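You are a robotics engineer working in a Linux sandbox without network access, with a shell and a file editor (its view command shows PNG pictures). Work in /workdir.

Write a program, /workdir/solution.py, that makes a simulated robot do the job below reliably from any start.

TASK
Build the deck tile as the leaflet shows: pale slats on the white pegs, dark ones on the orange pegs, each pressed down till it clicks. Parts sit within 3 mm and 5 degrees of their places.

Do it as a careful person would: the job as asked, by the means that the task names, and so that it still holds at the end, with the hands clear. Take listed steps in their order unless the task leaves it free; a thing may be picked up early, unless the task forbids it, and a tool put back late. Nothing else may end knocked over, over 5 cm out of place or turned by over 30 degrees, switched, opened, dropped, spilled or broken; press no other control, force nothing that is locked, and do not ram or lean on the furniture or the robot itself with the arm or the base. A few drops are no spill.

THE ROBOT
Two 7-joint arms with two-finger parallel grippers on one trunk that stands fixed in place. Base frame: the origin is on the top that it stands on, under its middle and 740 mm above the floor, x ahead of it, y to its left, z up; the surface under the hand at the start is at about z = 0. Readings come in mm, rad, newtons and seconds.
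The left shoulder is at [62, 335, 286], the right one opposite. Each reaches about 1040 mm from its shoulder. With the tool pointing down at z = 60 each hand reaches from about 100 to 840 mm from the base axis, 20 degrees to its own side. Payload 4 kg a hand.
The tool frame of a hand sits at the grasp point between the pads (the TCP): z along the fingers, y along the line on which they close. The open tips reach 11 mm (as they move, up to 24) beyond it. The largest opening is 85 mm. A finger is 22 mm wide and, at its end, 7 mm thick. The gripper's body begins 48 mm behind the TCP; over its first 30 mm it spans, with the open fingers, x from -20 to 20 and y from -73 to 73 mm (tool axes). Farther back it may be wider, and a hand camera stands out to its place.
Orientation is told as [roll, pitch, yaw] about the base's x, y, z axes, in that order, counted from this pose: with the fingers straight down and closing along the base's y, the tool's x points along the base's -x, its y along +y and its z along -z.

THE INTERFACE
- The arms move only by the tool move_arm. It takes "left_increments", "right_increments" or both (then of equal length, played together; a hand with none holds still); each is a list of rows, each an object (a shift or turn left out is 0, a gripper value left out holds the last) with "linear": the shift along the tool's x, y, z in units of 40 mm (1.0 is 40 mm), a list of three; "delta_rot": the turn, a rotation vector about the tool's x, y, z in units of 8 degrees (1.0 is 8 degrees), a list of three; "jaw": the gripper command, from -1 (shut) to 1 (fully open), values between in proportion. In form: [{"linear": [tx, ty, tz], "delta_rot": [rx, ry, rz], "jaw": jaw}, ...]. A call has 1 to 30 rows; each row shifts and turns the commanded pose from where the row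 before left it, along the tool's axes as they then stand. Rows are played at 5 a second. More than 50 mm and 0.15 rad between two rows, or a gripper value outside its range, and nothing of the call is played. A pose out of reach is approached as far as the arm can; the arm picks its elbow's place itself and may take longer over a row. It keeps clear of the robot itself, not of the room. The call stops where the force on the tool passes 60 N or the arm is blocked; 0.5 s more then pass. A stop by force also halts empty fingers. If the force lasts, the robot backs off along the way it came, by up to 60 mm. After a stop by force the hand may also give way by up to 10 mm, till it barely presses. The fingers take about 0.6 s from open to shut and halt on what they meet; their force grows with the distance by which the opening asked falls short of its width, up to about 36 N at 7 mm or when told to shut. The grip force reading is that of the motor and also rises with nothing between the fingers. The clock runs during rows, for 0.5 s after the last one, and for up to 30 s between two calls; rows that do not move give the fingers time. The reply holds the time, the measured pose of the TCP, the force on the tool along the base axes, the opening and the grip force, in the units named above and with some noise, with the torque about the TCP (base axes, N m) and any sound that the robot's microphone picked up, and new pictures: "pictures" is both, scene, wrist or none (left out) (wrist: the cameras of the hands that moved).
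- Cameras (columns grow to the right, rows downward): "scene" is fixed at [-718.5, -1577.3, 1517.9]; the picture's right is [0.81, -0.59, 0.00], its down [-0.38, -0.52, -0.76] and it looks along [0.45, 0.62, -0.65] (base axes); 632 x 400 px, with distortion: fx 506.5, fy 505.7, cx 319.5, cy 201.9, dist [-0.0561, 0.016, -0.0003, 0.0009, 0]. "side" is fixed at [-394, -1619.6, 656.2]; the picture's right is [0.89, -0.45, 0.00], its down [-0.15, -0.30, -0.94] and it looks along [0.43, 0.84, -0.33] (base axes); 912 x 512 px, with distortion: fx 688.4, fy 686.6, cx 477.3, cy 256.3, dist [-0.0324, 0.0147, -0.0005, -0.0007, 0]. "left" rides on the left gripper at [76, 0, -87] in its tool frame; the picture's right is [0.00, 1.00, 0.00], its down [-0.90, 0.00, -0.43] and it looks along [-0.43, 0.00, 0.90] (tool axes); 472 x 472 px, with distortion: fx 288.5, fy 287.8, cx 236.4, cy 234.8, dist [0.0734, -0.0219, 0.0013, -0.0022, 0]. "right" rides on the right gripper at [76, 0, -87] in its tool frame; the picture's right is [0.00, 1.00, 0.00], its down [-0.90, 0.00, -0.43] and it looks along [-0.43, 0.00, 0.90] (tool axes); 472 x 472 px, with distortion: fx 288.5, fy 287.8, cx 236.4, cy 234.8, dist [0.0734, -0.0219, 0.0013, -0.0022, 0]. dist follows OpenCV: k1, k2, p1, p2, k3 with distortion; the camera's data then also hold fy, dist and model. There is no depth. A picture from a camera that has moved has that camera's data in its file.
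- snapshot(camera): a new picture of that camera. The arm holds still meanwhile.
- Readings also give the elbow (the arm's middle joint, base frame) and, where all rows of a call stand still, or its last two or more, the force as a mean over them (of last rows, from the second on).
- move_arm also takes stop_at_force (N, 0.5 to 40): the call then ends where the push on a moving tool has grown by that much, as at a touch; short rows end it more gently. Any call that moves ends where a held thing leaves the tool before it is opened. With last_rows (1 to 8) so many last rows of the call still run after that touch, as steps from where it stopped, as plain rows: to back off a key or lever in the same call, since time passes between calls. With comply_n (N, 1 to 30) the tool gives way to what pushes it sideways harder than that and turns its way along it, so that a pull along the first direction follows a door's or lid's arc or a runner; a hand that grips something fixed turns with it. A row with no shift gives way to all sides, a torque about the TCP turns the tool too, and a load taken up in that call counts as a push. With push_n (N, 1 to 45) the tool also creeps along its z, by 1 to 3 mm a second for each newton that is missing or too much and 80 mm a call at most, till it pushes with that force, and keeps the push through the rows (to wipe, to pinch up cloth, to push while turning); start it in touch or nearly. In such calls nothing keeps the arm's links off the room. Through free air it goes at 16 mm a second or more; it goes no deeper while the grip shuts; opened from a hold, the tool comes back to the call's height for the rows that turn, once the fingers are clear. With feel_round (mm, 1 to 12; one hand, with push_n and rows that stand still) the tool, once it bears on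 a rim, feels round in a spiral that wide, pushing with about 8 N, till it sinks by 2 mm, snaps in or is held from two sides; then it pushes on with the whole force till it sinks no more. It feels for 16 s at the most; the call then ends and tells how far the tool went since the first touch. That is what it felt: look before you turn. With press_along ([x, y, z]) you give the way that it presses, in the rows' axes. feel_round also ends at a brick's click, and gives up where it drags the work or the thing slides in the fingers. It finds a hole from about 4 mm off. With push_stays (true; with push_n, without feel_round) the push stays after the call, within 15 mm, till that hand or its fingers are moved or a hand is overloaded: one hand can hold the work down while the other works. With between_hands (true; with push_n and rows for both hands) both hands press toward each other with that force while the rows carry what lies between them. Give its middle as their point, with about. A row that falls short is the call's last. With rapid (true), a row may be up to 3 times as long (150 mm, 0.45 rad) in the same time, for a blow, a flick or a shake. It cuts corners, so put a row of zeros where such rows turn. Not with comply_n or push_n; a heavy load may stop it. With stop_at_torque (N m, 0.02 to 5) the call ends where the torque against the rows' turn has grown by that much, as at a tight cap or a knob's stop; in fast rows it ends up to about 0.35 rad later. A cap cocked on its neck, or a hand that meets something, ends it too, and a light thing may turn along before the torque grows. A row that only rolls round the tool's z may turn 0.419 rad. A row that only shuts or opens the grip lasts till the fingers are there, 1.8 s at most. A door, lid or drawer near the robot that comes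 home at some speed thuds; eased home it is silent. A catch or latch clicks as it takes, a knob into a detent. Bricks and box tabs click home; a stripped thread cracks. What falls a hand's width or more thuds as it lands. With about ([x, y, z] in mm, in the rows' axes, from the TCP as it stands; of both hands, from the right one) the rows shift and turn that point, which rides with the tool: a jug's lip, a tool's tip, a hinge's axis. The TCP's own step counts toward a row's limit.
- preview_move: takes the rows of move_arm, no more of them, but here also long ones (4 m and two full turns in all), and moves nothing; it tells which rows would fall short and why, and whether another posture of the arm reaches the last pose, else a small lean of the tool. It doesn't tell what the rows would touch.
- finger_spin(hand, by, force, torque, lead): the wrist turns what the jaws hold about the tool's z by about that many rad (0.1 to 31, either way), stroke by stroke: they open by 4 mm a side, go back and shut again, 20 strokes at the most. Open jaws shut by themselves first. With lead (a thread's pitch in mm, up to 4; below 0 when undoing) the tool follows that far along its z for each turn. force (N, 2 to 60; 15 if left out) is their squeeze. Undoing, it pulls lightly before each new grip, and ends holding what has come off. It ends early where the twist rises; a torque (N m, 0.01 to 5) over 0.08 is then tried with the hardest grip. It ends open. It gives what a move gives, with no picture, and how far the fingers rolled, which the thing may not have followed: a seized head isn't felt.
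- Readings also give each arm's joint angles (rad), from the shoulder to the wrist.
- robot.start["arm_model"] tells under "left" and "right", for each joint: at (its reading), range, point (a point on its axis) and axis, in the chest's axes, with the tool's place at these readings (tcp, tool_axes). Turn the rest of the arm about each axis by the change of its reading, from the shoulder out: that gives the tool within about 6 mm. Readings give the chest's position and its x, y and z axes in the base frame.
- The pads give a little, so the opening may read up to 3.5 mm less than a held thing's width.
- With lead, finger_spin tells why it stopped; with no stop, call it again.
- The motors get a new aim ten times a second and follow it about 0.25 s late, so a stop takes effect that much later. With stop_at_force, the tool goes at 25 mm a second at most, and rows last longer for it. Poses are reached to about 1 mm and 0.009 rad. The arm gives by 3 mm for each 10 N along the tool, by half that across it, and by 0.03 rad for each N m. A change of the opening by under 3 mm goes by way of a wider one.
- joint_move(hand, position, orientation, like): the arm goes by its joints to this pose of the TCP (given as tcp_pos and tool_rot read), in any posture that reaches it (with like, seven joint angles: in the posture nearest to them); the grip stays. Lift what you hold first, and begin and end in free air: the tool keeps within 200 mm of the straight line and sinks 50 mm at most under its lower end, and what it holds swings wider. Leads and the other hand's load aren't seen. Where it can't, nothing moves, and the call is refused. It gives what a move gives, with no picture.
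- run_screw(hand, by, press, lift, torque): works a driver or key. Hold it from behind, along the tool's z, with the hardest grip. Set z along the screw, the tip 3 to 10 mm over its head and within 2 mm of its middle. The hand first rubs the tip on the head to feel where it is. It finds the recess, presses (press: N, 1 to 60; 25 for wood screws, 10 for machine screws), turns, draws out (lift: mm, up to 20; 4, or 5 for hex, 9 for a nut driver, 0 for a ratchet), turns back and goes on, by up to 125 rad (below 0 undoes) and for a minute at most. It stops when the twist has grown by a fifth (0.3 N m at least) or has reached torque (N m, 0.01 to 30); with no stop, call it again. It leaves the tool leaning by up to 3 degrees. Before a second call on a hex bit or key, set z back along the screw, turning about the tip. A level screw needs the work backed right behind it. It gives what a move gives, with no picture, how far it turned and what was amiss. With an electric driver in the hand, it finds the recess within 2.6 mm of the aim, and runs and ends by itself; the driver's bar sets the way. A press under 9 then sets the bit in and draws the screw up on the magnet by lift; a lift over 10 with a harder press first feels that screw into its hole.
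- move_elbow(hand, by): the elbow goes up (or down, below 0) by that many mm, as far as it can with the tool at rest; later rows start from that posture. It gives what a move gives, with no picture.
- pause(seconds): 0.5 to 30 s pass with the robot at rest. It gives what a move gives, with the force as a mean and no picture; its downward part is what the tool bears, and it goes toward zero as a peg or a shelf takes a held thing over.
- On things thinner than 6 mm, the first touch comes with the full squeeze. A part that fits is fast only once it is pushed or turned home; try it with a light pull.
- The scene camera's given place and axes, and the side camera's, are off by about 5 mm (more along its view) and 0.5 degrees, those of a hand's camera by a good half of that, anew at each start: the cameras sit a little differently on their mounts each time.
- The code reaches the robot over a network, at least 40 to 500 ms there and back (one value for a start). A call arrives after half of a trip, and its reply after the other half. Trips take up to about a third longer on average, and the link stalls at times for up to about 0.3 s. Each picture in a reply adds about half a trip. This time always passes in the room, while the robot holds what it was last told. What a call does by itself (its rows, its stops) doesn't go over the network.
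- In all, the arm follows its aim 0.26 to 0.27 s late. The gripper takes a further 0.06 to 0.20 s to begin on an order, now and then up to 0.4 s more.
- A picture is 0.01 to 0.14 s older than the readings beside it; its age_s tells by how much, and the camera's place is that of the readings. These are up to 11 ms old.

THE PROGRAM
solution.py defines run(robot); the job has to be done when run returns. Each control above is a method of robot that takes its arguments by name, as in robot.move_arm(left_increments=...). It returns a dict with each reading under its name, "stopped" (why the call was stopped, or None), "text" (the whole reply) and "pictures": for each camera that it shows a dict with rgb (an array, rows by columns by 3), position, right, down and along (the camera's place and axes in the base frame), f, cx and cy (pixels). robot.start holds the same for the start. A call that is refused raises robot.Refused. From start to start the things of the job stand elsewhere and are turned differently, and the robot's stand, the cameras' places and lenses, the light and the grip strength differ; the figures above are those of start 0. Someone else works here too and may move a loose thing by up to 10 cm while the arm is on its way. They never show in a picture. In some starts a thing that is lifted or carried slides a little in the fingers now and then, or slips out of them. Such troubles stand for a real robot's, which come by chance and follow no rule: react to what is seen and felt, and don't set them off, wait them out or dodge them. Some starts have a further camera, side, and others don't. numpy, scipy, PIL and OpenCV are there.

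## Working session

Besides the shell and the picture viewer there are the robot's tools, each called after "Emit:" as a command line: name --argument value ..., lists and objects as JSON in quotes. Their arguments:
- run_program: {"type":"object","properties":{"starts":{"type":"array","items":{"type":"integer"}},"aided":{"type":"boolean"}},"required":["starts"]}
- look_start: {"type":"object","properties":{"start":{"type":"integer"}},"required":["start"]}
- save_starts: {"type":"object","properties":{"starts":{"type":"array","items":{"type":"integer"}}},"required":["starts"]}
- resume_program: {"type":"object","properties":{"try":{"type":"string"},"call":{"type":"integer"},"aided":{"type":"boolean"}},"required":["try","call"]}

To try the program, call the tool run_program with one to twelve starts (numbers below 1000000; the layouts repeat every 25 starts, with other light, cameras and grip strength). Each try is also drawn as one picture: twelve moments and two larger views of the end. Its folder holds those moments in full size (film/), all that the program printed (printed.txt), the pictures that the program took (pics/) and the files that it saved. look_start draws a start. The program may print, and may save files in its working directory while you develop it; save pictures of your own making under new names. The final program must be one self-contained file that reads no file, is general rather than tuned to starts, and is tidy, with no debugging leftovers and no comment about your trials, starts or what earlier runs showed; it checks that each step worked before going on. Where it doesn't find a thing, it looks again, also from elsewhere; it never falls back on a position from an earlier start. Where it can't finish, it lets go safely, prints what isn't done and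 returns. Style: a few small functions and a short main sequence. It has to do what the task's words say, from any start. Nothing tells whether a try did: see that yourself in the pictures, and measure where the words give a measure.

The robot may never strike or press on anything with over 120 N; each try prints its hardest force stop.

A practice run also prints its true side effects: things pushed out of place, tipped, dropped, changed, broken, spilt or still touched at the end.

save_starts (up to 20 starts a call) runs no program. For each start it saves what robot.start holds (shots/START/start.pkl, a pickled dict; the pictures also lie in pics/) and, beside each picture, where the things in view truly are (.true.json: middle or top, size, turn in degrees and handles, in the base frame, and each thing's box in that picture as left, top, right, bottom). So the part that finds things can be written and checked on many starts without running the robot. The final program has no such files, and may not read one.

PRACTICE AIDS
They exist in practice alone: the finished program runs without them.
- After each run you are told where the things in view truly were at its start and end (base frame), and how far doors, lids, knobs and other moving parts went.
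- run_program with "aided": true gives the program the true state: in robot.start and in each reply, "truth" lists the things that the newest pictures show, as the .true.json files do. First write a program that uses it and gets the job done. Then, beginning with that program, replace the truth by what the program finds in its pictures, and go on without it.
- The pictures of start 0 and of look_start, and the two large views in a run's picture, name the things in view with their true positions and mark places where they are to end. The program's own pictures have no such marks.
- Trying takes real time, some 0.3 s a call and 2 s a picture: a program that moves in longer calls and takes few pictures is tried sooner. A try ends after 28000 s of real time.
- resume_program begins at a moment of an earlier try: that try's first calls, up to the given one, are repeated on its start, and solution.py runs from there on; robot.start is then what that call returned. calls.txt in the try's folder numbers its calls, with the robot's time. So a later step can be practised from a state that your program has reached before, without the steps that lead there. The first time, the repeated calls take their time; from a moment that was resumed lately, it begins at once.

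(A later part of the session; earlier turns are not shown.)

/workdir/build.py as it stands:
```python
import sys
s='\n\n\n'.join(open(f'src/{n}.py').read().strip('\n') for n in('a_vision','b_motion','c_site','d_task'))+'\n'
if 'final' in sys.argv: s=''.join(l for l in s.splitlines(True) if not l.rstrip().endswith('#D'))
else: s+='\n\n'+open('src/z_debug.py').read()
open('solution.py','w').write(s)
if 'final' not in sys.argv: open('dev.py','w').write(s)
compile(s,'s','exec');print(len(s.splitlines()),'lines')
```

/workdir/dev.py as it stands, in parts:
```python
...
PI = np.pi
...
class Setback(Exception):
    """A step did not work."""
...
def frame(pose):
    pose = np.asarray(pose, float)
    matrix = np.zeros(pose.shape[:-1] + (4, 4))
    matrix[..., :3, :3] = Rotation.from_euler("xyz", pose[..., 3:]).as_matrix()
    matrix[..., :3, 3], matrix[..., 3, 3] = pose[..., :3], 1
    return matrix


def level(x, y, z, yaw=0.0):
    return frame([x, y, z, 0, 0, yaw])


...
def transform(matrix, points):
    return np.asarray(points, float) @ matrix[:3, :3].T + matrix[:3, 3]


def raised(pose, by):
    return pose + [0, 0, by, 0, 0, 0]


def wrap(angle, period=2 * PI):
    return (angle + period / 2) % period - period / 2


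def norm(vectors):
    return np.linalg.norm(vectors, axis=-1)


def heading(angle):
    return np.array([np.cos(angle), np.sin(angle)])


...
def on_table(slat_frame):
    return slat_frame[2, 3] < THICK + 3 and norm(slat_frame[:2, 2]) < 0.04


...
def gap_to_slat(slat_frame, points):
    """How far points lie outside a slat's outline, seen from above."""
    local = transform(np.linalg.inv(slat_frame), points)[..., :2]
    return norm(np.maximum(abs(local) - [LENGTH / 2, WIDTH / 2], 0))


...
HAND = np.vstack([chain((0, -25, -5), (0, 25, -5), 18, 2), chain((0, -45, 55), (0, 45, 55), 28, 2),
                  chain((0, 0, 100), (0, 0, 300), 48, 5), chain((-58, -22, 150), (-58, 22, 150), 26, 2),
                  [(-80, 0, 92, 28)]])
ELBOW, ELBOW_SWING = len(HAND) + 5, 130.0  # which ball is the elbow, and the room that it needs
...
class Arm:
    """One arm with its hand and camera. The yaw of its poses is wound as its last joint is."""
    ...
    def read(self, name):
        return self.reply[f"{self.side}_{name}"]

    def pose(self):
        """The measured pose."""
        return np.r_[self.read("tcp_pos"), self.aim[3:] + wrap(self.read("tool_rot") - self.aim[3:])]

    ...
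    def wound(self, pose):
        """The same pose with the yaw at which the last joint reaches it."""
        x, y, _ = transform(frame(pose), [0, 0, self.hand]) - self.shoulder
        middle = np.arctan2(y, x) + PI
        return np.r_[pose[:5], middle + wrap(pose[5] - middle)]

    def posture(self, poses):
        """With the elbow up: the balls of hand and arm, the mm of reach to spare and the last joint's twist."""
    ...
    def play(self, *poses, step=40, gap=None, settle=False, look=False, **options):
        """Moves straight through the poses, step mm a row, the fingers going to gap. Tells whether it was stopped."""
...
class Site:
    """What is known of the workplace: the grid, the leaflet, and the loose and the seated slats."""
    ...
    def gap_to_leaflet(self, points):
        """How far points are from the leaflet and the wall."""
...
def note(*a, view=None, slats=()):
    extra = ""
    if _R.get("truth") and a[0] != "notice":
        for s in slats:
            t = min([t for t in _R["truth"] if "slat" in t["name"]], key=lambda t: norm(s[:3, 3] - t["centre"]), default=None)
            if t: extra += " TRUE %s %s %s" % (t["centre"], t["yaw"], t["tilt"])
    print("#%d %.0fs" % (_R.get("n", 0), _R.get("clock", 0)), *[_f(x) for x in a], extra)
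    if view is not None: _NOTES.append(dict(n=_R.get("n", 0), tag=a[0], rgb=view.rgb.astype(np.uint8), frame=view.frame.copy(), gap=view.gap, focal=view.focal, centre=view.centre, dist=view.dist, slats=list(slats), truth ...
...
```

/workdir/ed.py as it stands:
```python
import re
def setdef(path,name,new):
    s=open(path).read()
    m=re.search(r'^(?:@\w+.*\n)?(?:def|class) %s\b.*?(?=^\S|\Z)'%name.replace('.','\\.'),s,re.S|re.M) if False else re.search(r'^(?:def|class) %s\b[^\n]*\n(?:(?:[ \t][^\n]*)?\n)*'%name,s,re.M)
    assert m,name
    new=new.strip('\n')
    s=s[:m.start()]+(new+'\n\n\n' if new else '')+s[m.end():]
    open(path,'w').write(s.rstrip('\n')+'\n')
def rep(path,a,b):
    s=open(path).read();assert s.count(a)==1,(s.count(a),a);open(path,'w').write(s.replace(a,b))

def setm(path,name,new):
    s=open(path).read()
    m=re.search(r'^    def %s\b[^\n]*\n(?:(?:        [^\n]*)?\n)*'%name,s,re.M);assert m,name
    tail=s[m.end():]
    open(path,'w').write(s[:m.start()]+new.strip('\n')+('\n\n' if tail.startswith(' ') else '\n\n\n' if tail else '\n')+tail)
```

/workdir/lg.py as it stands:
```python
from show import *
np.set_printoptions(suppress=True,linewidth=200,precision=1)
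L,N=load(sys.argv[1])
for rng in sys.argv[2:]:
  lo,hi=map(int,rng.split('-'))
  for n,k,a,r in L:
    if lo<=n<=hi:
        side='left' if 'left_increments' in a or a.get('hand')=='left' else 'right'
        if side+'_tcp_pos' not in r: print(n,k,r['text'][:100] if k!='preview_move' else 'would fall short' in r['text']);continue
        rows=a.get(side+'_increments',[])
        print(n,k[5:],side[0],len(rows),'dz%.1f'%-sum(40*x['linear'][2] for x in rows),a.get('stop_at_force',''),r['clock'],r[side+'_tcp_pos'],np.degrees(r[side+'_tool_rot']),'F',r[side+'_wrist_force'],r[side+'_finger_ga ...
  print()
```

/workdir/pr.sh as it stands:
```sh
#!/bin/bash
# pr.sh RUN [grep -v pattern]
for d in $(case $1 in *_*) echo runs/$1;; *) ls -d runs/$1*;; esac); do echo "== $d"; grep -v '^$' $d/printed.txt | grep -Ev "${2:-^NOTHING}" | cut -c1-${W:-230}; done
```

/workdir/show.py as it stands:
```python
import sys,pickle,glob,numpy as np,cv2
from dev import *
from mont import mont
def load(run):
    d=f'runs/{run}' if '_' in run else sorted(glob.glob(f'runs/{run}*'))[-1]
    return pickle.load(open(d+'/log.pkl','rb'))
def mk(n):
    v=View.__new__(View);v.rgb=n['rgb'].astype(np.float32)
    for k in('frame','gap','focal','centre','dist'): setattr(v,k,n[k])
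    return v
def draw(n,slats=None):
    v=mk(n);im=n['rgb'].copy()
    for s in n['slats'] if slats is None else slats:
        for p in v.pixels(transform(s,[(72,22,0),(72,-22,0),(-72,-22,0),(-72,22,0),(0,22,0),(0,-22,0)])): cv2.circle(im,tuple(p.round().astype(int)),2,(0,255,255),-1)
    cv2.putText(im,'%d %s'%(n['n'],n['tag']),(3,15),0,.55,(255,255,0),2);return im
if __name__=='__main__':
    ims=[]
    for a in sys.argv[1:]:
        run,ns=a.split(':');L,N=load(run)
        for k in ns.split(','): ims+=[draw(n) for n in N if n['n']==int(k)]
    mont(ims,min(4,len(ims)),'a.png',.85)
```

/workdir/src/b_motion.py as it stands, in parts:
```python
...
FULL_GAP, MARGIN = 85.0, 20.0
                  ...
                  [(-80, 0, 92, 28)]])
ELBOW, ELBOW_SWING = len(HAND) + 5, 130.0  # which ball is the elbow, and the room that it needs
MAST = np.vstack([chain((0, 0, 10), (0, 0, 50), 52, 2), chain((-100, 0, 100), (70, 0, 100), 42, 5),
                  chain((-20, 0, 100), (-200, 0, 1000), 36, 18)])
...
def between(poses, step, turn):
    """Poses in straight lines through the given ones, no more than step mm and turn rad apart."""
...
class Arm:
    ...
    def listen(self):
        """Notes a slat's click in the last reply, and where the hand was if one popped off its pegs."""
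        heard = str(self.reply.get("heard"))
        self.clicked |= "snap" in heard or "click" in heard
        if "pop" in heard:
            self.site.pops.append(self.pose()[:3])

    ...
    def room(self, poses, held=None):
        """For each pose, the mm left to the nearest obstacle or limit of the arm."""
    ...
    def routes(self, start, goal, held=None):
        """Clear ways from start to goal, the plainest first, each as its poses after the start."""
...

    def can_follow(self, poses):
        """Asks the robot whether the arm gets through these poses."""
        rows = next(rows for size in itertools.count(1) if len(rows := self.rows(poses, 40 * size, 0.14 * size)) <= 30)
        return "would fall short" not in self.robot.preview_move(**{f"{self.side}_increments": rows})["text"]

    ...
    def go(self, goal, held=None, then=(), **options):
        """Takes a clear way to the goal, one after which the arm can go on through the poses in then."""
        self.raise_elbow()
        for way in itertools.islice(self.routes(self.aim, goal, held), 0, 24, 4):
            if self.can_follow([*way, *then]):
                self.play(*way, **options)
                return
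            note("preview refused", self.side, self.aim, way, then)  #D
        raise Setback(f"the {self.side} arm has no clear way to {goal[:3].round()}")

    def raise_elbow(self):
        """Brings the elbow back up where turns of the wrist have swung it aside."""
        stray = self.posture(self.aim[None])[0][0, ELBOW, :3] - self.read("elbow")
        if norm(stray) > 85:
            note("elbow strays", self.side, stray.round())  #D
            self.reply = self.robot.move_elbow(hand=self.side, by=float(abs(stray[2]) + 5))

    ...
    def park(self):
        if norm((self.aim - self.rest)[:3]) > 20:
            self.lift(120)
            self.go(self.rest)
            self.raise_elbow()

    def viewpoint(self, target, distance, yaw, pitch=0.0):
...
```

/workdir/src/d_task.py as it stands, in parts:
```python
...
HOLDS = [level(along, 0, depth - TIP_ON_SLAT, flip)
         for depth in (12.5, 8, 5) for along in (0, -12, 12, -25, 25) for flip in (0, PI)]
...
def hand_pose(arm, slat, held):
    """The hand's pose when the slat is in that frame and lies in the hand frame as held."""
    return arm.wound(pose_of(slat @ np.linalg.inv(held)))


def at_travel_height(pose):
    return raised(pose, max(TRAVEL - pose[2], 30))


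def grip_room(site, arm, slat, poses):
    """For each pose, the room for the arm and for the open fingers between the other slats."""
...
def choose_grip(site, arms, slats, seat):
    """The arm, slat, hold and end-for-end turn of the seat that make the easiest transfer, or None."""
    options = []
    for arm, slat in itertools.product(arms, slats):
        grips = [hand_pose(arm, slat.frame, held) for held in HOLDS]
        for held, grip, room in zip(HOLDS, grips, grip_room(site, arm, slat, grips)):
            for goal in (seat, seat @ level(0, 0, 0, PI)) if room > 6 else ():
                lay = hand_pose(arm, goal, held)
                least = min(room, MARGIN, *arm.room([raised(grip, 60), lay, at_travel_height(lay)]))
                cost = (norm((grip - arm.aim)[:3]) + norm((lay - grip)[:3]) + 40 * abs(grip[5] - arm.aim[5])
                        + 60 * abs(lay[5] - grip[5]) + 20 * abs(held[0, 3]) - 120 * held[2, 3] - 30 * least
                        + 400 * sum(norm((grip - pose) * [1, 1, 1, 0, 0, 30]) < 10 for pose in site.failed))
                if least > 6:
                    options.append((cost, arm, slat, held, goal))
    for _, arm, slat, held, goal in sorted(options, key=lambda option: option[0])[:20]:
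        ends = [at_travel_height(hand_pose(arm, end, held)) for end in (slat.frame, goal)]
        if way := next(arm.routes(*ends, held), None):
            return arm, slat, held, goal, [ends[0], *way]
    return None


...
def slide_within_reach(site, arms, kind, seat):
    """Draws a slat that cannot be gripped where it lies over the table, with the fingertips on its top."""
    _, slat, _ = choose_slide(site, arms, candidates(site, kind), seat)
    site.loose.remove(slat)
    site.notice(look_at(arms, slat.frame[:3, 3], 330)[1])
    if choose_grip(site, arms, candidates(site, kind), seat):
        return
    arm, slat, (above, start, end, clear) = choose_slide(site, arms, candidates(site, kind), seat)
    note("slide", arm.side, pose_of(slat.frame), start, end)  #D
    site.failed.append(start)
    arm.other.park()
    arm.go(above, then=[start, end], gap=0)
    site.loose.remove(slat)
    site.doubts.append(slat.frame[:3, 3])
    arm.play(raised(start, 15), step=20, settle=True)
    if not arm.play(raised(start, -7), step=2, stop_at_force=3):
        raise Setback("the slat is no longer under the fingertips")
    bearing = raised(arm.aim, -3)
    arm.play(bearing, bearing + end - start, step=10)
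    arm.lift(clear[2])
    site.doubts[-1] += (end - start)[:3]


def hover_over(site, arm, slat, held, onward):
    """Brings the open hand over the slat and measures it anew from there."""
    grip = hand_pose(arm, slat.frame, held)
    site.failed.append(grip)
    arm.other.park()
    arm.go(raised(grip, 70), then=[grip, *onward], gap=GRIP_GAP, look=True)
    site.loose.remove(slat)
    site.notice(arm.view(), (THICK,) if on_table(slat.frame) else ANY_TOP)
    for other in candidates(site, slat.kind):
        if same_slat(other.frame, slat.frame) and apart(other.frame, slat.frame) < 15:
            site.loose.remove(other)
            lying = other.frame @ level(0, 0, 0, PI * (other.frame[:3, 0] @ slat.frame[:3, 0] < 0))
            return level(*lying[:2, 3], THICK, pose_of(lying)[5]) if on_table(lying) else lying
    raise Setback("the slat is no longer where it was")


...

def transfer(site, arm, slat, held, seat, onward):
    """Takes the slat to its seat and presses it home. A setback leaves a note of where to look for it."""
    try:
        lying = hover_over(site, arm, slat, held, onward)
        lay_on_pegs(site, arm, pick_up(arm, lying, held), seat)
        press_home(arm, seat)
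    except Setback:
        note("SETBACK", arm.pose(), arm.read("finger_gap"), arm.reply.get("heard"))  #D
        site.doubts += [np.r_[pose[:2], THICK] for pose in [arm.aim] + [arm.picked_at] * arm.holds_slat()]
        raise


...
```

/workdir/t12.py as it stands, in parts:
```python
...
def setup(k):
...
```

```bash
cd /workdir && python3 - <<'E'
import pickle,numpy as np,glob
np.set_printoptions(suppress=True,linewidth=200,precision=2)
for k in range(44):
    s=pickle.load(open(f'/workdir/shots/{k}/start.pkl','rb'))
    print(k,np.round(s['left_tcp_pos']).astype(int),np.array(s['left_joint angles']),np.round(s['right_tcp_pos']).astype(int),np.array(s['right_joint angles']))
s=pickle.load(open('/workdir/shots/0/start.pkl','rb'))
for side in('left','right'):
  for k in ('at','axis'): print(side,k,np.round(s['arm_model'][side][k],2).tolist())
E
```

```text
0 [458  47 273] [ 0.4   0.48 -0.35  1.37  0.16  1.32  2.39] [ 472 -388  328] [ 0.72  0.46  1.33  1.52 -0.45  1.51 -2.52]
1 [422 182 254] [-0.12  0.33 -0.67  1.73  0.22  1.17  2.53] [ 482 -252  311] [-0.58  0.6  -1.32  1.47  0.58  1.51  2.41]
2 [415 606 276] [-0.37  0.37  0.43  1.52 -0.16  1.28 -2.33] [372  56 251] [ 0.91  0.49  0.04  1.4  -0.02  1.26  2.27]
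3 [376 -14 249] [ 0.85  0.42  0.04  1.51 -0.02  1.21  2.33] [ 478 -557  317] [-0.05  0.45  0.73  1.33 -0.3   1.46 -2.38]
4 [538 -76 310] [ 0.64  0.87 -0.28  0.51  0.21  1.77  2.37] [ 447 -620  259] [-0.47  0.46  0.28  1.43 -0.13  1.27 -2.38]
5 [445 607 279] [-0.43  0.42  0.3   1.43 -0.13  1.31 -2.4 ] [452  84 250] [ 0.81  0.67 -0.01  1.08  0.01  1.39  2.33]
6 [397 232 342] [-0.47  0.17 -0.89  1.62  0.14  1.41  2.71] [ 431 -160  317] [-0.13  0.33 -0.76  1.53  0.23  1.38  2.49]
7 [507 453 276] [ 0.28  0.48  0.86  1.48 -0.36  1.35 -2.53] [373 -48 340] [ 0.62  0.27 -0.14  1.44  0.04  1.44  2.37]
8 [414 201 296] [-0.15  0.23 -0.62  1.68  0.14  1.27  2.65] [ 433 -155  296] [-0.11  0.36 -0.76  1.57  0.25  1.32  2.46]
9 [496 221 311] [-0.34  0.5  -0.94  1.4   0.4   1.44  2.54] [ 439 -138  294] [ 0.02  0.36 -0.63  1.53  0.22  1.32  2.47]
10 [458 561 264] [-0.16  0.42  0.54  1.51 -0.22  1.27 -2.41] [376  10 306] [ 0.83  0.38  0.01  1.39 -0.01  1.37  2.33]
11 [501 210 261] [-0.3   0.55 -0.92  1.49  0.45  1.32  2.48] [ 428 -168  274] [-0.15  0.35 -0.78  1.65  0.26  1.24  2.47]
12 [543  -8 279] [ 0.58  0.72 -0.08  0.9   0.05  1.52  2.5 ] [ 481 -536  293] [-0.04  0.44  0.66  1.42 -0.27  1.37 -2.44]
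13 [374 -37 268] [ 0.66  0.47 -0.32  1.4   0.15  1.3   2.15] [ 406 -362  300] [ 1.97 -0.7   1.33  1.79  0.68  1.55  2.42]
14 [424 529 287] [-0.1   0.29  0.54  1.61 -0.15  1.28 -2.48] [375  33 258] [ 0.84  0.45 -0.03  1.44  0.01  1.25  2.28]
15 [426 548 344] [-0.13  0.29  0.56  1.43 -0.15  1.47 -2.45] [376  15 282] [ 0.82  0.4  -0.01  1.43  0.    1.31  2.31]
16 [451  90 280] [ 0.23  0.43 -0.49  1.46  0.2   1.31  2.41] [ 502 -333  251] [-0.74  0.72 -1.31  1.56  0.7   1.41  2.51]
17 [451  90 317] [ 0.29  0.39 -0.39  1.37  0.15  1.41  2.46] [ 452 -302  342] [-0.81  0.56 -1.47  1.5   0.56  1.58  2.5 ]
18 [486 482 312] [ 0.26  0.44  0.94  1.44 -0.36  1.44 -2.46] [376   1 307] [ 0.77  0.36 -0.05  1.41  0.02  1.37  2.32]
19 [374 -38 253] [ 0.82  0.46 -0.06  1.44  0.03  1.24  2.26] [ 439 -579  290] [-0.27  0.38  0.47  1.48 -0.17  1.33 -2.4 ]
20 [514 582 246] [-0.16  0.58  0.6   1.33 -0.33  1.32 -2.38] [375  33 250] [ 0.81  0.45 -0.07  1.46  0.03  1.23  2.26]
21 [542  34 281] [ 0.4   0.67 -0.32  1.02  0.2   1.48  2.47] [ 404 -364  304] [ 1.95 -0.7   1.32  1.78  0.67  1.56  2.43]
22 [500 214 276] [-0.34  0.55 -0.98  1.47  0.46  1.36  2.48] [ 438 -142  342] [-0.02  0.34 -0.69  1.42  0.21  1.46  2.48]
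23 [461 611 278] [-0.33  0.47  0.46  1.38 -0.21  1.34 -2.35] [376   1 260] [ 0.81  0.39 -0.    1.52  0.    1.23  2.33]
24 [374 -37 335] [ 0.95  0.41  0.14  1.24 -0.06  1.49  2.33] [ 461 -550  314] [-0.07  0.39  0.66  1.41 -0.24  1.42 -2.41]
25 [369  72 328] [ 0.34  0.26 -0.47  1.52  0.12  1.39  2.33] [ 478 -405  239] [ 0.53  0.48  1.06  1.7  -0.44  1.23 -2.51]
26 [480 254 320] [-0.47  0.46 -1.02  1.45  0.39  1.45  2.6 ] [ 415 -198  327] [-0.52  0.39 -1.24  1.58  0.38  1.44  2.39]
27 [448 596 253] [-0.37  0.44  0.36  1.5  -0.16  1.24 -2.4 ] [453  79 292] [ 0.59  0.69 -0.49  0.98  0.31  1.53  2.15]
28 [375 -31 326] [ 0.9   0.41  0.08  1.28 -0.03  1.46  2.32] [ 463 -549  293] [-0.11  0.4   0.58  1.45 -0.22  1.35 -2.44]
29 [544  -7 280] [ 0.55  0.72 -0.14  0.9   0.09  1.53  2.48] [ 427 -619  255] [-0.51  0.42  0.24  1.5  -0.1   1.23 -2.38]
30 [450 467 275] [ 0.11  0.3   0.61  1.65 -0.18  1.25 -2.61] [373  50 254] [ 0.87  0.48 -0.02  1.4   0.01  1.26  2.25]
31 [430 163 282] [ 0.02  0.31 -0.54  1.62  0.17  1.26  2.55] [ 434 -152  329] [-0.09  0.34 -0.74  1.48  0.23  1.42  2.48]
32 [540 450 251] [ 0.2   0.55  0.74  1.42 -0.37  1.31 -2.58] [457 -48 272] [ 0.46  0.47 -0.24  1.38  0.11  1.31  2.43]
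33 [541 293 261] [ 0.69  0.61  1.07  1.45 -0.53  1.4  -2.75] [ 498 -216  292] [-0.33  0.52 -0.95  1.44  0.42  1.4   2.51]
34 [434 152 336] [-0.06  0.32 -0.71  1.46  0.21  1.44  2.5 ] [ 490 -235  294] [-0.46  0.55 -1.12  1.48  0.5   1.42  2.47]
35 [432 454 317] [ 0.01  0.21  0.42  1.6  -0.09  1.35 -2.72] [375  34 240] [ 0.83  0.46 -0.04  1.48  0.02  1.2   2.27]
36 [496 302 330] [-0.6   0.5  -1.08  1.4   0.44  1.5   2.68] [ 443 -123  298] [ 0.06  0.39 -0.64  1.49  0.23  1.34  2.43]
37 [543 -18 324] [ 0.62  0.74  0.    0.72 -0.    1.69  2.52] [ 407 -633  284] [-0.61  0.38  0.16  1.46 -0.06  1.31 -2.36]
38 [543  -9 333] [ 0.59  0.73 -0.05  0.71  0.04  1.7   2.52] [ 403 -364  293] [-2.24 -0.72 -1.31  1.76 -0.69  1.59 -2.14]
39 [402 610 295] [-0.5   0.34  0.26  1.5  -0.09  1.32 -2.37] [451  90 297] [ 0.86  0.66  0.1   0.94 -0.06  1.54  2.36]
40 [433 554 341] [-0.15  0.31  0.56  1.41 -0.17  1.46 -2.44] [376   1 310] [ 0.78  0.36 -0.04  1.4   0.02  1.38  2.32]
41 [449  97 258] [ 0.2   0.44 -0.51  1.52  0.22  1.24  2.41] [ 541 -425  292] [ 0.35  0.55  0.94  1.35 -0.44  1.45 -2.57]
42 [535  93 296] [ 0.19  0.61 -0.53  1.13  0.29  1.47  2.47] [ 374 -267  339] [ 2.09 -0.55  1.28  1.76  0.52  1.56  2.28]
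43 [474 397 253] [ 0.57  0.45  1.07  1.68 -0.41  1.26 -2.55] [376   4 260] [ 0.8   0.4  -0.01  1.51  0.01  1.23  2.33]
left at [0.4, 0.48, -0.35, 1.37, 0.16, 1.32, 2.39]
left axis [[0.0, 0.0, -1.0], [0.39, 0.92, 0.0], [0.43, -0.18, 0.89], [0.65, 0.75, -0.16], [0.71, -0.66, -0.25], [0.68, 0.73, 0.0], [0.0, -0.0, -1.0]]
right at [0.71, 0.46, 1.33, 1.52, -0.45, 1.51, -2.52]
right axis [[0.0, 0.0, 1.0], [-0.66, 0.76, 0.0], [-0.34, -0.29, -0.89], [0.5, 0.75, -0.43], [-0.81, 0.58, 0.06], [0.58, 0.82, 0.0], [-0.0, 0.0, 1.0]]
```

```bash
cd /workdir && python3 build.py && cat dev.py > solution.py && cat >> solution.py <<'E'

def like(arm, pose):
    balls, _, twist = arm.posture(pose[None])
    wrist, elbow = balls[0, len(HAND), :3], balls[0, ELBOW, :3]
    up, fore, back = (elbow - arm.shoulder) / arm.upper, (wrist - elbow) / arm.fore, frame(pose)[:3, 2]
    x, y, _ = wrist - arm.shoulder
    return [-arm.outward * np.arctan2(y, x), np.arccos(up[2]), 0, np.arccos(up @ fore), 0, np.arccos(-fore @ back), arm.outward * (PI - twist[0])]
def run(robot):
    np.set_printoptions(suppress=True, linewidth=200, precision=2)
    site = Site()
    arms = left, right = Arm(robot, "left", site), Arm(robot, "right", site)
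    left.other, right.other = right, left
    def show(a, tag): print(tag, a.reply["clock"], np.array(a.read("tcp_pos")), np.array(a.read("tool_rot")), np.array(a.read("joint angles")))
    def jm(a, p):
        p = a.wound(np.array(p, float)); l = [float(x) for x in like(a, p)]
        print("goal", p, np.array(l))
        try:
            a.reply = robot.joint_move(hand=a.side, position=p[:3].tolist(), orientation=wrap(p[3:]).tolist(), like=l); a.aim = p
            show(a, "  jm"); 
            if p[2] == 400: print(a.reply["text"][:200], '...', a.reply["text"][-200:])
        except robot.Refused as e: print("REFUSED", e)
    jm(left, [381, 600, 400, 0, 0, 0.7 + PI])
    jm(right, [381, -600, 400, 0, 0, -0.7 + PI])
    for p in ([350, -100, 250, 0, 0, 1.2], [350, -100, 250, 0, 0, 0.2], [350, -100, 150, 0, 0, 0.2], [350, -200, 150, 0, 0, 3], [300, -500, 150, 0, 0.5, 4], [300, -500, 150, 0, -0.55, 2.5], [400, -400, 150, 0, 0, 0.4]):
        jm(right, p)
        right.play(raised(right.aim, -40), step=4, settle=True); show(right, "  down")
        right.play(raised(right.aim, 40), step=4, settle=True); show(right, "  up")
    print("\n" * 3000)
E
```

```text
1139 lines
```

Emit:
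run_program --starts '[21,38]' --aided true

```text
start 21: the program ran to its end; ended at 124 s after 23 calls; force stops 0; side effects: none; picture: runs/012_start21/film.png
truly, at the start (base frame, mm): pale tile slat middle [241.0, 149.0, 8.0], turned -9.0 degrees; pale tile slat middle [156.0, 239.0, 8.0], turned 170.0 degrees; pale tile slat middle [288.0, 345.0, 8.0], turned -174.0 degrees; pale tile slat middle [431.0, 149.0, 8.0], turned 15.0 degrees; pale tile slat middle [403.0, 246.0, 8.0], turned -1.0 degrees; pale tile slat middle [535.0, 320.0, 8.0], turned 76.0 degrees; dark tile slat middle [234.0, -317.0, 8.0], turned 76.0 degrees; dark tile slat middle [188.0, -398.0, 8.0], turned -89.0 degrees; dark tile slat middle [193.0, -517.0, 8.0], turned -134.0 degrees; dark tile slat middle [414.0, -310.0, 8.0], turned -102.0 degrees; dark tile slat middle [374.0, -450.0, 8.0], turned 3.0 degrees; dark tile slat middle [506.0, -459.0, 8.0], turned 12.0 degrees; leaflet middle [636.0, -85.0, 133.0], turned -90.0 degrees; tile grid middle [350.0, -85.0, 9.0], turned -90.0 degrees
truly, at the end (base frame, mm): pale tile slat middle [241.0, 149.0, 8.0], turned -9.0 degrees; pale tile slat middle [156.0, 239.0, 8.0], turned 170.0 degrees; pale tile slat middle [288.0, 345.0, 8.0], turned -174.0 degrees; pale tile slat middle [431.0, 149.0, 8.0], turned 15.0 degrees; pale tile slat middle [403.0, 246.0, 8.0], turned -1.0 degrees; pale tile slat middle [535.0, 320.0, 8.0], turned 76.0 degrees; dark tile slat middle [234.0, -317.0, 8.0], turned 76.0 degrees; dark tile slat middle [188.0, -398.0, 8.0], turned -89.0 degrees; dark tile slat middle [193.0, -517.0, 8.0], turned -134.0 degrees; dark tile slat middle [414.0, -310.0, 8.0], turned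 -102.0 degrees; dark tile slat middle [374.0, -450.0, 8.0], turned 3.0 degrees; dark tile slat middle [506.0, -459.0, 8.0], turned 12.0 degrees; tile grid middle [350.0, -85.0, 9.0], turned -90.0 degrees; leaflet middle [636.0, -85.0, 133.0], turned -90.0 degrees

start 38: the program ran to its end; ended at 118 s after 23 calls; force stops 0; side effects: none; picture: runs/012_start38/film.png
truly, at the start (base frame, mm): pale tile slat middle [254.0, 141.0, 8.0], turned 167.0 degrees; pale tile slat middle [257.0, 249.0, 8.0], turned -1.0 degrees; pale tile slat middle [413.0, 396.0, 8.0], turned -72.0 degrees; pale tile slat middle [424.0, 140.0, 8.0], turned 2.0 degrees; pale tile slat middle [486.0, 212.0, 8.0], turned -3.0 degrees; pale tile slat middle [571.0, 340.0, 8.0], turned 91.0 degrees; dark tile slat middle [457.0, -604.0, 8.0], turned 42.0 degrees; dark tile slat middle [176.0, -411.0, 8.0], turned -87.0 degrees; dark tile slat middle [127.0, -567.0, 8.0], turned -45.0 degrees; dark tile slat middle [230.0, -319.0, 8.0], turned 85.0 degrees; dark tile slat middle [443.0, -305.0, 8.0], turned -85.0 degrees; dark tile slat middle [541.0, -446.0, 8.0], turned 159.0 degrees; leaflet middle [639.0, -65.0, 133.0], turned -90.0 degrees; tile grid middle [350.0, -85.0, 9.0], turned -90.0 degrees
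truly, at the end (base frame, mm): pale tile slat middle [254.0, 141.0, 8.0], turned 167.0 degrees; pale tile slat middle [257.0, 249.0, 8.0], turned -1.0 degrees; pale tile slat middle [413.0, 396.0, 8.0], turned -72.0 degrees; pale tile slat middle [424.0, 140.0, 8.0], turned 2.0 degrees; pale tile slat middle [486.0, 212.0, 8.0], turned -3.0 degrees; pale tile slat middle [571.0, 340.0, 8.0], turned 91.0 degrees; dark tile slat middle [457.0, -604.0, 8.0], turned 42.0 degrees; dark tile slat middle [176.0, -411.0, 8.0], turned -87.0 degrees; dark tile slat middle [127.0, -567.0, 8.0], turned -45.0 degrees; dark tile slat middle [230.0, -319.0, 8.0], turned 85.0 degrees; dark tile slat middle [443.0, -305.0, 8.0], turned -85.0 degrees; dark tile slat middle [541.0, -446.0, 8.0], turned 159.0 degrees; tile grid middle [350.0, -85.0, 9.0], turned -90.0 degrees; leaflet middle [639.0, -65.0, 133.0], turned -90.0 degrees
```

```bash
cd /workdir && W=420 ./pr.sh 012_start21; W=200 ./pr.sh 012_start38 | head -12 | grep -E "goal|jm|REF"
```

```text
== runs/012_start21
goal [381.   600.   400.     0.     0.     3.84] [-0.7   0.25  0.    1.26  0.    1.62 -0.  ]
  jm 8.0 [380.7 600.2 400.1] [ 0.    0.   -2.44] [-0.67  0.25  0.04  1.27 -0.01  1.62  0.02]
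clock: 8.0
left_tcp_pos: [380.7, 600.2, 400.1]
left_tool_rot: [0.0, 0.0, -2.444]
left_wrist_force: [0.7, 0.4, 0.1]
left_ft_torque: [0.0, 0.03, 0.01]
left_finger_gap: 85.3
left_grasp_force: 0.1
left_jo ... t_joint angles: [1.955, -0.696, 1.325, 1.785, 0.672, 1.56, 2.433]
right_elbow: [168.8, -572.1, 612.3]
chest position: [-0.1, 0.1, 285.6]
chest axes: [[1.0, 0.0, 0.0], [0.0, 1.0, 0.0], [0.0, 0.0, 1.0]]
goal [ 381.   -600.    400.      0.      0.      2.44] [-0.7   0.25  0.    1.26  0.    1.62 -0.  ]
  jm 16.0 [ 380.6 -600.1  399.9] [ 0.   -0.    2.44] [-0.68  0.25  0.03  1.26 -0.01  1.62  0.01]
clock: 16.0
left_tcp_pos: [380.8, 600.0, 400.2]
left_tool_rot: [0.0, 0.001, -2.444]
left_wrist_force: [0.4, -0.1, 0.5]
left_ft_torque: [0.02, 0.02, 0.0]
left_finger_gap: 85.3
left_grasp_force: 0.0
lef ... joint angles: [-0.682, 0.253, 0.026, 1.264, -0.005, 1.625, 0.007]
right_elbow: [139.4, -400.9, 691.4]
chest position: [-0.1, 0.1, 285.6]
chest axes: [[1.0, 0.0, 0.0], [0.0, 1.0, 0.0], [0.0, 0.0, 1.0]]
goal [ 350.  -100.   250.     0.     0.     1.2] [ 0.67  0.21  0.    1.81  0.    1.12 -2.61]
  jm 24.6 [ 350.1 -100.3  250.1] [-0.    0.01  1.2 ] [ 0.65  0.21 -0.02  1.81  0.01  1.12 -2.62]
  down 27.8 [349.5 -99.2 210. ] [-0.    0.01  1.2 ] [ 0.65  0.26 -0.02  1.89  0.01  0.99 -2.62]
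  up 31.0 [ 349.  -100.1  250.4] [-0.   0.   1.2] [ 0.65  0.21 -0.02  1.81  0.01  1.12 -2.62]
goal [ 350.   -100.    250.      0.      0.      6.48] [0.67 0.21 0.   1.81 0.   1.12 2.67]
  jm 47.1 [ 349.9 -100.6  249.5] [ 0.  -0.   0.2] [ 0.66  0.21 -0.01  1.82  0.    1.11  2.68]
  down 50.3 [ 349.6 -100.4  210.2] [ 0.  -0.   0.2] [ 0.65  0.26 -0.02  1.9   0.01  0.99  2.67]
  up 53.5 [ 349.7 -100.1  249.7] [ 0.  -0.   0.2] [ 0.65  0.21 -0.03  1.82  0.01  1.11  2.67]
goal [ 350.   -100.    150.      0.      0.      6.48] [0.67 0.35 0.   1.99 0.   0.79 2.67]
  jm 55.5 [ 349.9 -100.   150.1] [0.  0.  0.2] [ 0.63  0.36 -0.04  1.99  0.02  0.79  2.65]
  down 58.8 [349.2 -99.9 110.3] [0.  0.  0.2] [ 0.63  0.43 -0.05  2.05  0.04  0.66  2.64]
  up 62.0 [349.7 -99.8 149.6] [ 0.  -0.   0.2] [ 0.62  0.36 -0.07  2.    0.03  0.79  2.64]
goal [ 350. -200.  150.    0.    0.    3.] [ 0.42  0.26  0.    2.15  0.    0.74 -0.56]
  jm 72.2 [ 349.6 -200.3  149.7] [-0. -0.  3.] [ 0.43  0.26  0.02  2.15 -0.01  0.73 -0.54]
  down 75.5 [ 350.  -200.4  110.6] [-0. -0.  3.] [ 0.42  0.35  0.02  2.21 -0.02  0.59 -0.53]
  up 78.9 [ 350.5 -200.7  149.6] [-0.  0.  3.] [ 0.42  0.26  0.02  2.15 -0.01  0.73 -0.54]
goal [ 300.  -500.   150.     0.     0.5    4. ] [-1.1   0.34  0.    2.21  0.    0.9   2.42]
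  jm 88.1 [ 299.8 -499.8  150. ] [ 0.    0.5  -2.28] [-1.38  0.37 -0.35  2.2  -0.48  0.83  2.27]
  down 91.3 [ 299.9 -499.9  109.7] [-0.    0.5  -2.28] [-1.38  0.48 -0.35  2.24 -0.5   0.68  2.33]
  up 94.8 [ 299.5 -500.2  150.7] [ 0.    0.5  -2.29] [-1.38  0.37 -0.35  2.2  -0.48  0.83  2.27]
goal [ 300.   -500.    150.      0.     -0.55    2.5 ] [-0.63  0.59  0.    1.77  0.    1.34 -0.01]
  jm 102.3 [ 300.1 -500.5  150.3] [-0.   -0.55  2.5 ] [-0.62  0.59  0.01  1.77 -0.01  1.34  0.  ]
  down 105.5 [ 299.4 -499.4  110.6] [-0.   -0.55  2.5 ] [-0.63  0.66 -0.01  1.8  -0.    1.23 -0.01]
  up 109.0 [ 299.5 -500.6  149.4] [-0.   -0.55  2.5 ] [-0.63  0.59 -0.    1.77 -0.    1.33 -0.01]
goal [ 400.  -400.   150.     0.     0.     0.4] [-0.2   0.31  0.    2.06  0.    0.77 -2.54]
  jm 117.2 [ 399.9 -400.1  150.3] [0.  0.  0.4] [-0.2   0.31  0.02  2.06 -0.01  0.77 -2.52]
  down 120.4 [ 400.1 -399.9  109.6] [0.  0.  0.4] [-0.19  0.4   0.02  2.12 -0.02  0.63 -2.51]
  up 123.7 [ 400.  -400.   149.6] [0.  0.  0.4] [-0.18  0.31  0.04  2.06 -0.02  0.77 -2.51]
goal [381.   600.   400.     0.     0.     3.84] [-0.7   0.25  0.    1.27  0.    1.62 -0.  ]
  jm 8.0 [381.2 600.3 399.8] [ 0.    0.   -2.44] [-0.71  0.25 -0.01  1.27  0.    1.62  0.01]
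```

```bash
cd /workdir && cp -r src src_v1 && python3 - <<'E'
from ed import *
P='src/b_motion.py'
setm(P,'can_follow','''
    def joints(self, pose):
        """The joint angles, roughly, at which the arm reaches the pose with its elbow up."""
        balls, _, twist = self.posture(pose[None])
        upper = (balls[0, ELBOW, :3] - self.shoulder) / self.upper
        fore = (balls[0, WRIST, :3] - balls[0, ELBOW, :3]) / self.fore
        return np.array([-self.outward * np.arctan2(upper[1], upper[0]), np.arccos(upper[2]), 0, np.arccos(upper @ fore),
                         0, np.arccos(-fore @ frame(pose)[:3, 2]), self.outward * (PI - twist[0])])
''')
rep(P,'''ELBOW, ELBOW_SWING = len(HAND) + 5, 130.0  # which ball is the elbow, and the room that it needs
''','''WRIST, ELBOW = len(HAND), len(HAND) + 5  # where these are among an arm's balls
ELBOW_SWING = 110.0
''')
setm(P,'raise_elbow','')
E
python3 build.py; cat > t14.py <<'E'
from t12 import *
def fk(arm,q):
    m=arm.robot.start['arm_model'][arm.side];M=np.eye(4)
    for p,a,at,x in zip(m['point'],m['axis'],m['at'],q):
        D=np.eye(4);D[:3,:3]=Rotation.from_rotvec(np.array(a)*(x-at)).as_matrix();D[:3,3]=p-D[:3,:3]@p;M=M@D
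    return transform(M,m['tcp'])+arm.robot.start['chest position']
for k in range(44):
    site,arms=setup(k);o=f'{k} '
    for a in arms:
        way=next(a.routes(a.aim,a.rest));p=between([a.aim,*way],150,PI)[1]
        Q=np.linspace(a.read('joint angles'),a.joints(p),11);X=np.array([fk(a,q) for q in Q]);D=X-np.linspace(X[0],X[-1],11)
        if norm(D).max()>35 or site.gap_to_leaflet(X).min()<110:o+=f'{a.side} {X[0].round()} -> {p[:3].round()} dev {D[norm(D).argmax()].round()} gap {site.gap_to_leaflet(X).min():.0f} J7 {Q[0,6]:.1f} {Q[-1,6]:.1f} '
    if len(o)>4:print(o)
site,(l,a)=setup(0);rng=np.random.default_rng(0)
for step in(150,200,250):
  out=[]
  while len(out)<300:
    p=a.wound(np.r_[rng.uniform([50,-700],[600,250]),76,0,0,rng.uniform(0,6)]);q=p+np.r_[step*heading(rng.uniform(0,7)),0,0,0,0]
    if a.room(between([p,q],25,1)).min()>6:
        X=np.array([fk(a,j) for j in np.linspace(a.joints(p),a.joints(q),11)]);D=X-np.linspace(X[0],X[-1],11);u=(X[-1]-X[0])/step;D-=np.outer(D@u,u)
        out.append((norm(D[:,:2]).max(),D[:,2].min(),D[:,2].max()))
  print(step,np.percentile(out,[0,50,100],axis=0).T.round().tolist())
E
python3 t14.py
```

```text
1138 lines
13 right [ 406. -362.  300.] -> [ 394. -481.  350.] dev [-45.   1. 102.] gap 268 J7 2.4 1.6 
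16 right [ 503. -333.  251.] -> [ 462. -422.  301.] dev [-17.   3. -36.] gap 103 J7 2.5 2.1 
17 right [ 452. -302.  342.] -> [ 428. -402.  361.] dev [ -5.   7. -37.] gap 232 J7 2.5 2.1 
21 right [ 404. -363.  304.] -> [ 393. -482.  352.] dev [-45.   3. 100.] gap 267 J7 2.4 1.6 
33 left [541. 293. 261.] -> [509. 290. 330.] dev [ -8.  -1. -23.] gap 71 J7 -2.7 -1.6 
38 right [ 403. -365.  292.] -> [ 392. -483.  346.] dev [-50.  26. 108.] gap 268 J7 -2.1 -1.5 
42 right [ 374. -267.  339.] -> [ 393. -373.  359.] dev [-28.  -2.  65.] gap 302 J7 2.3 2.6 
150 [[0.0, 7.0, 12.0], [-0.0, -0.0, 0.0], [0.0, 0.0, 1.0]]
200 [[0.0, 13.0, 21.0], [-1.0, -0.0, 0.0], [0.0, 0.0, 1.0]]
250 [[1.0, 21.0, 31.0], [-1.0, -0.0, 0.0], [0.0, 0.0, 2.0]]
```

```bash
cd /workdir && python3 - <<'E'
from ed import *
P='src/b_motion.py'
setm(P,'go','''
    def go(self, goal, held=None, **on_arrival):
        """Takes a clear way to the goal; where the robot refuses that, another one."""
        for skip in (0, 3, 12):
            way = next(itertools.islice(self.routes(self.aim, goal, held), skip, None), None)
            if way and self.swing_through([self.aim, *way]):
                return on_arrival and self.play(**on_arrival)
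        raise Setback(f"the {self.side} arm has no clear way to {goal[:3].round()}")

    def swing_through(self, poses):
        """Travels by joint moves, which keep the elbow up, in stages so short that they are nearly straight."""
        upright = abs(np.array(poses)[:, 3:5]).max() < 0.15
        for pose in between(poses, 150, PI if upright else 0.7)[1:]:
            try:
                self.reply = self.robot.joint_move(hand=self.side, position=pose[:3].tolist(),
                                                   orientation=wrap(pose[3:]).tolist(), like=self.joints(pose).tolist())
            except self.robot.Refused as refusal:
                note("REFUSED", self.side, self.aim, pose, str(refusal)[:150])  #D
                return False
            self.listen()
            self.aim = pose
            if self.reply["stopped"]:
                self.aim = self.pose()
                raise Setback(f"the {self.side} arm was stopped: {self.reply['stopped']}")
        return True
''')
rep(P,'''            self.go(self.rest)
            self.raise_elbow()
''','''            self.go(self.rest)
''')
P='src/d_task.py'
rep(P,'arm.go(above, then=[start, end], gap=0)','arm.go(above, gap=0)')
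rep(P,'then=[grip, *onward], ','')
rep(P,'def hover_over(site, arm, slat, held, onward)','def hover_over(site, arm, slat, held)')
rep(P,'hover_over(site, arm, slat, held, onward)','hover_over(site, arm, slat, held)')
rep(P,'def transfer(site, arm, slat, held, seat, onward)','def transfer(site, arm, slat, held, seat)')
rep(P,'''        if way := next(arm.routes(*ends, held), None):
            return arm, slat, held, goal, [ends[0], *way]
''','''        if any(arm.routes(*ends, held)):
            return arm, slat, held, goal
''')
rep(P,'''    for arm, slat in itertools.product(arms, slats):
        grips =''','''    for arm, slat in itertools.product(arms, slats):
        if on_table(slat.frame) and sum(gap_to_slat(slat.frame, pose[:3]) == 0 for pose in site.failed) == 4:
            continue
        grips =''')
E
grep -n "failed" src/*.py
```

```text
src/c_site.py:20:        self.failed = []  # hand poses that came to nothing
src/d_task.py:44:        if on_table(slat.frame) and sum(gap_to_slat(slat.frame, pose[:3]) == 0 for pose in site.failed) == 4:
src/d_task.py:53:                        + 400 * sum(norm((grip - pose) * [1, 1, 1, 0, 0, 30]) < 10 for pose in site.failed))
src/d_task.py:100:            tried = any(norm((pose - other) * [1, 1, 1, 99, 99, 30]) < 10 for other in site.failed)
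src/d_task.py:115:    site.failed.append(start)
src/d_task.py:132:    site.failed.append(grip)
src/d_task.py:315:    site.failed.clear()
```

```bash
cd /workdir && python3 - <<'E'
from ed import *
P='src/d_task.py'
setdef(P,'choose_grip','''
def choose_grip(site, arms, slats, seat):
    """The arm, slat, hold and end-for-end turn of the seat that make the easiest transfer, or None.

    Each failure with a slat on the table raises the room that a grip on it has to have."""
    options = []
    for arm, slat in itertools.product(arms, slats):
        need = 6 + 4 * on_table(slat.frame) * sum(norm(pose[:2] - slat.frame[:2, 3]) < 30 for pose in site.failed[-5:])
        grips = [hand_pose(arm, slat.frame, held) for held in HOLDS]
        for held, grip, room in zip(HOLDS, grips, grip_room(site, arm, slat, grips)):
            for goal in (seat, seat @ level(0, 0, 0, PI)) if room > need else ():
                lay = hand_pose(arm, goal, held)
                least = min(room, MARGIN, *arm.room([raised(grip, 60), lay, at_travel_height(lay)]))
                cost = (norm((grip - arm.aim)[:3]) + norm((lay - grip)[:3]) + 80 * abs(grip[5] - arm.aim[5])
                        + 100 * abs(lay[5] - grip[5]) + 20 * abs(held[0, 3]) - 120 * held[2, 3] - 30 * least
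                        + 400 * sum(norm((grip - pose) * [1, 1, 1, 0, 0, 30]) < 10 for pose in site.failed))
                if least > 6:
                    options.append((cost, arm, slat, held, goal))
    for _, arm, slat, held, goal in sorted(options, key=lambda option: option[0])[:20]:
        if any(arm.routes(*(at_travel_height(hand_pose(arm, end, held)) for end in (slat.frame, goal)), held)):
            return arm, slat, held, goal
    return None
''')
E
python3 build.py; python3 lg.py 011_start15 80-96 | cut -c1-200; ./pr.sh 011_start15 | sed -n '/#82 /,/#104/p' | cut -c1-200;  python3 show.py 011_start15:85,88,91,93
```

```text
1152 lines
80 elbow l 0 dz0.0  175.4 [247.7, 523.3, 75.9] [-0.2  0.1 -2.1] F [0.0, 0.7, -0.5] 44.0 27.9  
81 preview_move False
82 arm l 13 dz-0.1  178.8 [366.1, 306.0, 75.7] [  0.1   0.3 -84.1] F [-0.2, 0.0, -0.2] 0.0 20.7  stopped in row 12 (left hand): the held thing left the tool;
83 preview_move False
84 arm l 6 dz150.3  181.4 [385.3, 278.7, 226.4] [  0.1   0.1 -54. ] F [0.7, 1.0, 0.5] 85.1 0.0  
85 preview_move False
86 arm l 3 dz-0.3  185.0 [386.2, 279.2, 226.1] [  0.    0.1 -54. ] F [-0.2, 0.5, 0.1] 85.1 0.1  
87 preview_move False
88 arm l 30 dz-0.1  194.2 [392.4, 321.7, 225.7] [ 0.   0.1 67.6] F [1.5, -0.4, -0.1] 85.1 0.0  
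89 arm l 6 dz-0.0  196.2 [393.6, 326.2, 225.7] [-0.2 -0.1 36. ] F [0.3, 0.5, 0.0] 85.1 0.0  
90 preview_move False
91 arm l 16 dz-115.3  202.2 [318.3, 402.9, 107.7] [  1.5   5.3 136.9] F [0.0, -0.3, -0.4] 60.1 0.0  
92 arm l 6 dz-54.8  204.8 [318.2, 405.2, 52.1] [  3.4   4.4 137.5] F [0.4, 0.0, -0.7] 60.1 0.0  
93 arm l 7 dz-18.7 5 207.0 [318.6, 405.2, 33.2] [  3.4   4.4 137.5] F [0.6, 0.0, 0.1] 60.1 0.1  
94 arm l 3 dz42.5  208.7 [318.0, 405.5, 76.7] [  3.3   4.5 137.5] F [-0.4, 0.1, 0.7] 60.1 0.0  
95 preview_move False
96 arm l 6 dz151.3  211.3 [339.8, 384.3, 227.1] [ -0.2 -17.3 137.8] F [0.3, -0.3, -0.8] 85.2 0.3  

#82 179s STOPPED stopped in row 12 (left hand): the held thing left the tool; the commanded pose is now the measured one 
#82 179s SETBACK [366.1 306.0 75.7|0.1 0.3 275.9] 0.00 None 
Slat 3: the slat slipped out of the fingers.
#84 181s notice [-190.  235.] () 
#86 185s notice [-190.  235.] () 
#89 196s notice [-190.  235.] ((p [318.6 401.7 27.9|1.6 5.4 137.0])) 
#91 202s notice [-190.  235.] ((p [318.9 404.1 23.9|3.3 4.4 137.6])) 
#93 207s at grip left [318.6 405.2 33.2|3.4 4.4 137.5] [-0.2 0.1 -9.3|-0.1 -0.0 0.1] inf  TRUE [361.0, 491.0, 8.0] -30.0 0
#93 207s SETBACK [318.6 405.2 33.2|3.4 4.4 137.5] 60.10 None 
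Slat 3: the slat is not between the fingers.
#96 211s notice [-190.  235.] ((p [360.8 492.0 16.6|-0.0 -0.2 150.8]) (p [153.0 444.7 16.5|0.0 0.5 165.4])) 
#98 215s notice [-190.  235.] ((p [361.2 491.6 17.0|-0.0 0.2 150.6])) 
#100 219s at grip left [361.6 491.7 25.3|0.0 -0.2 150.9] [0.4 0.8 -8.9|-0.0 0.1 -0.3] 0.10  TRUE [361.0, 491.0, 8.0] -30.0 0
#104 226s in hand [0.2 0.5 -9.2|-0.2 -0.3 0.0] 0.07 at [373.5 289.4 66.9|-0.5 -0.4 90.5]  TRUE [374.0, 290.0, 59.0] -90.0 0
```

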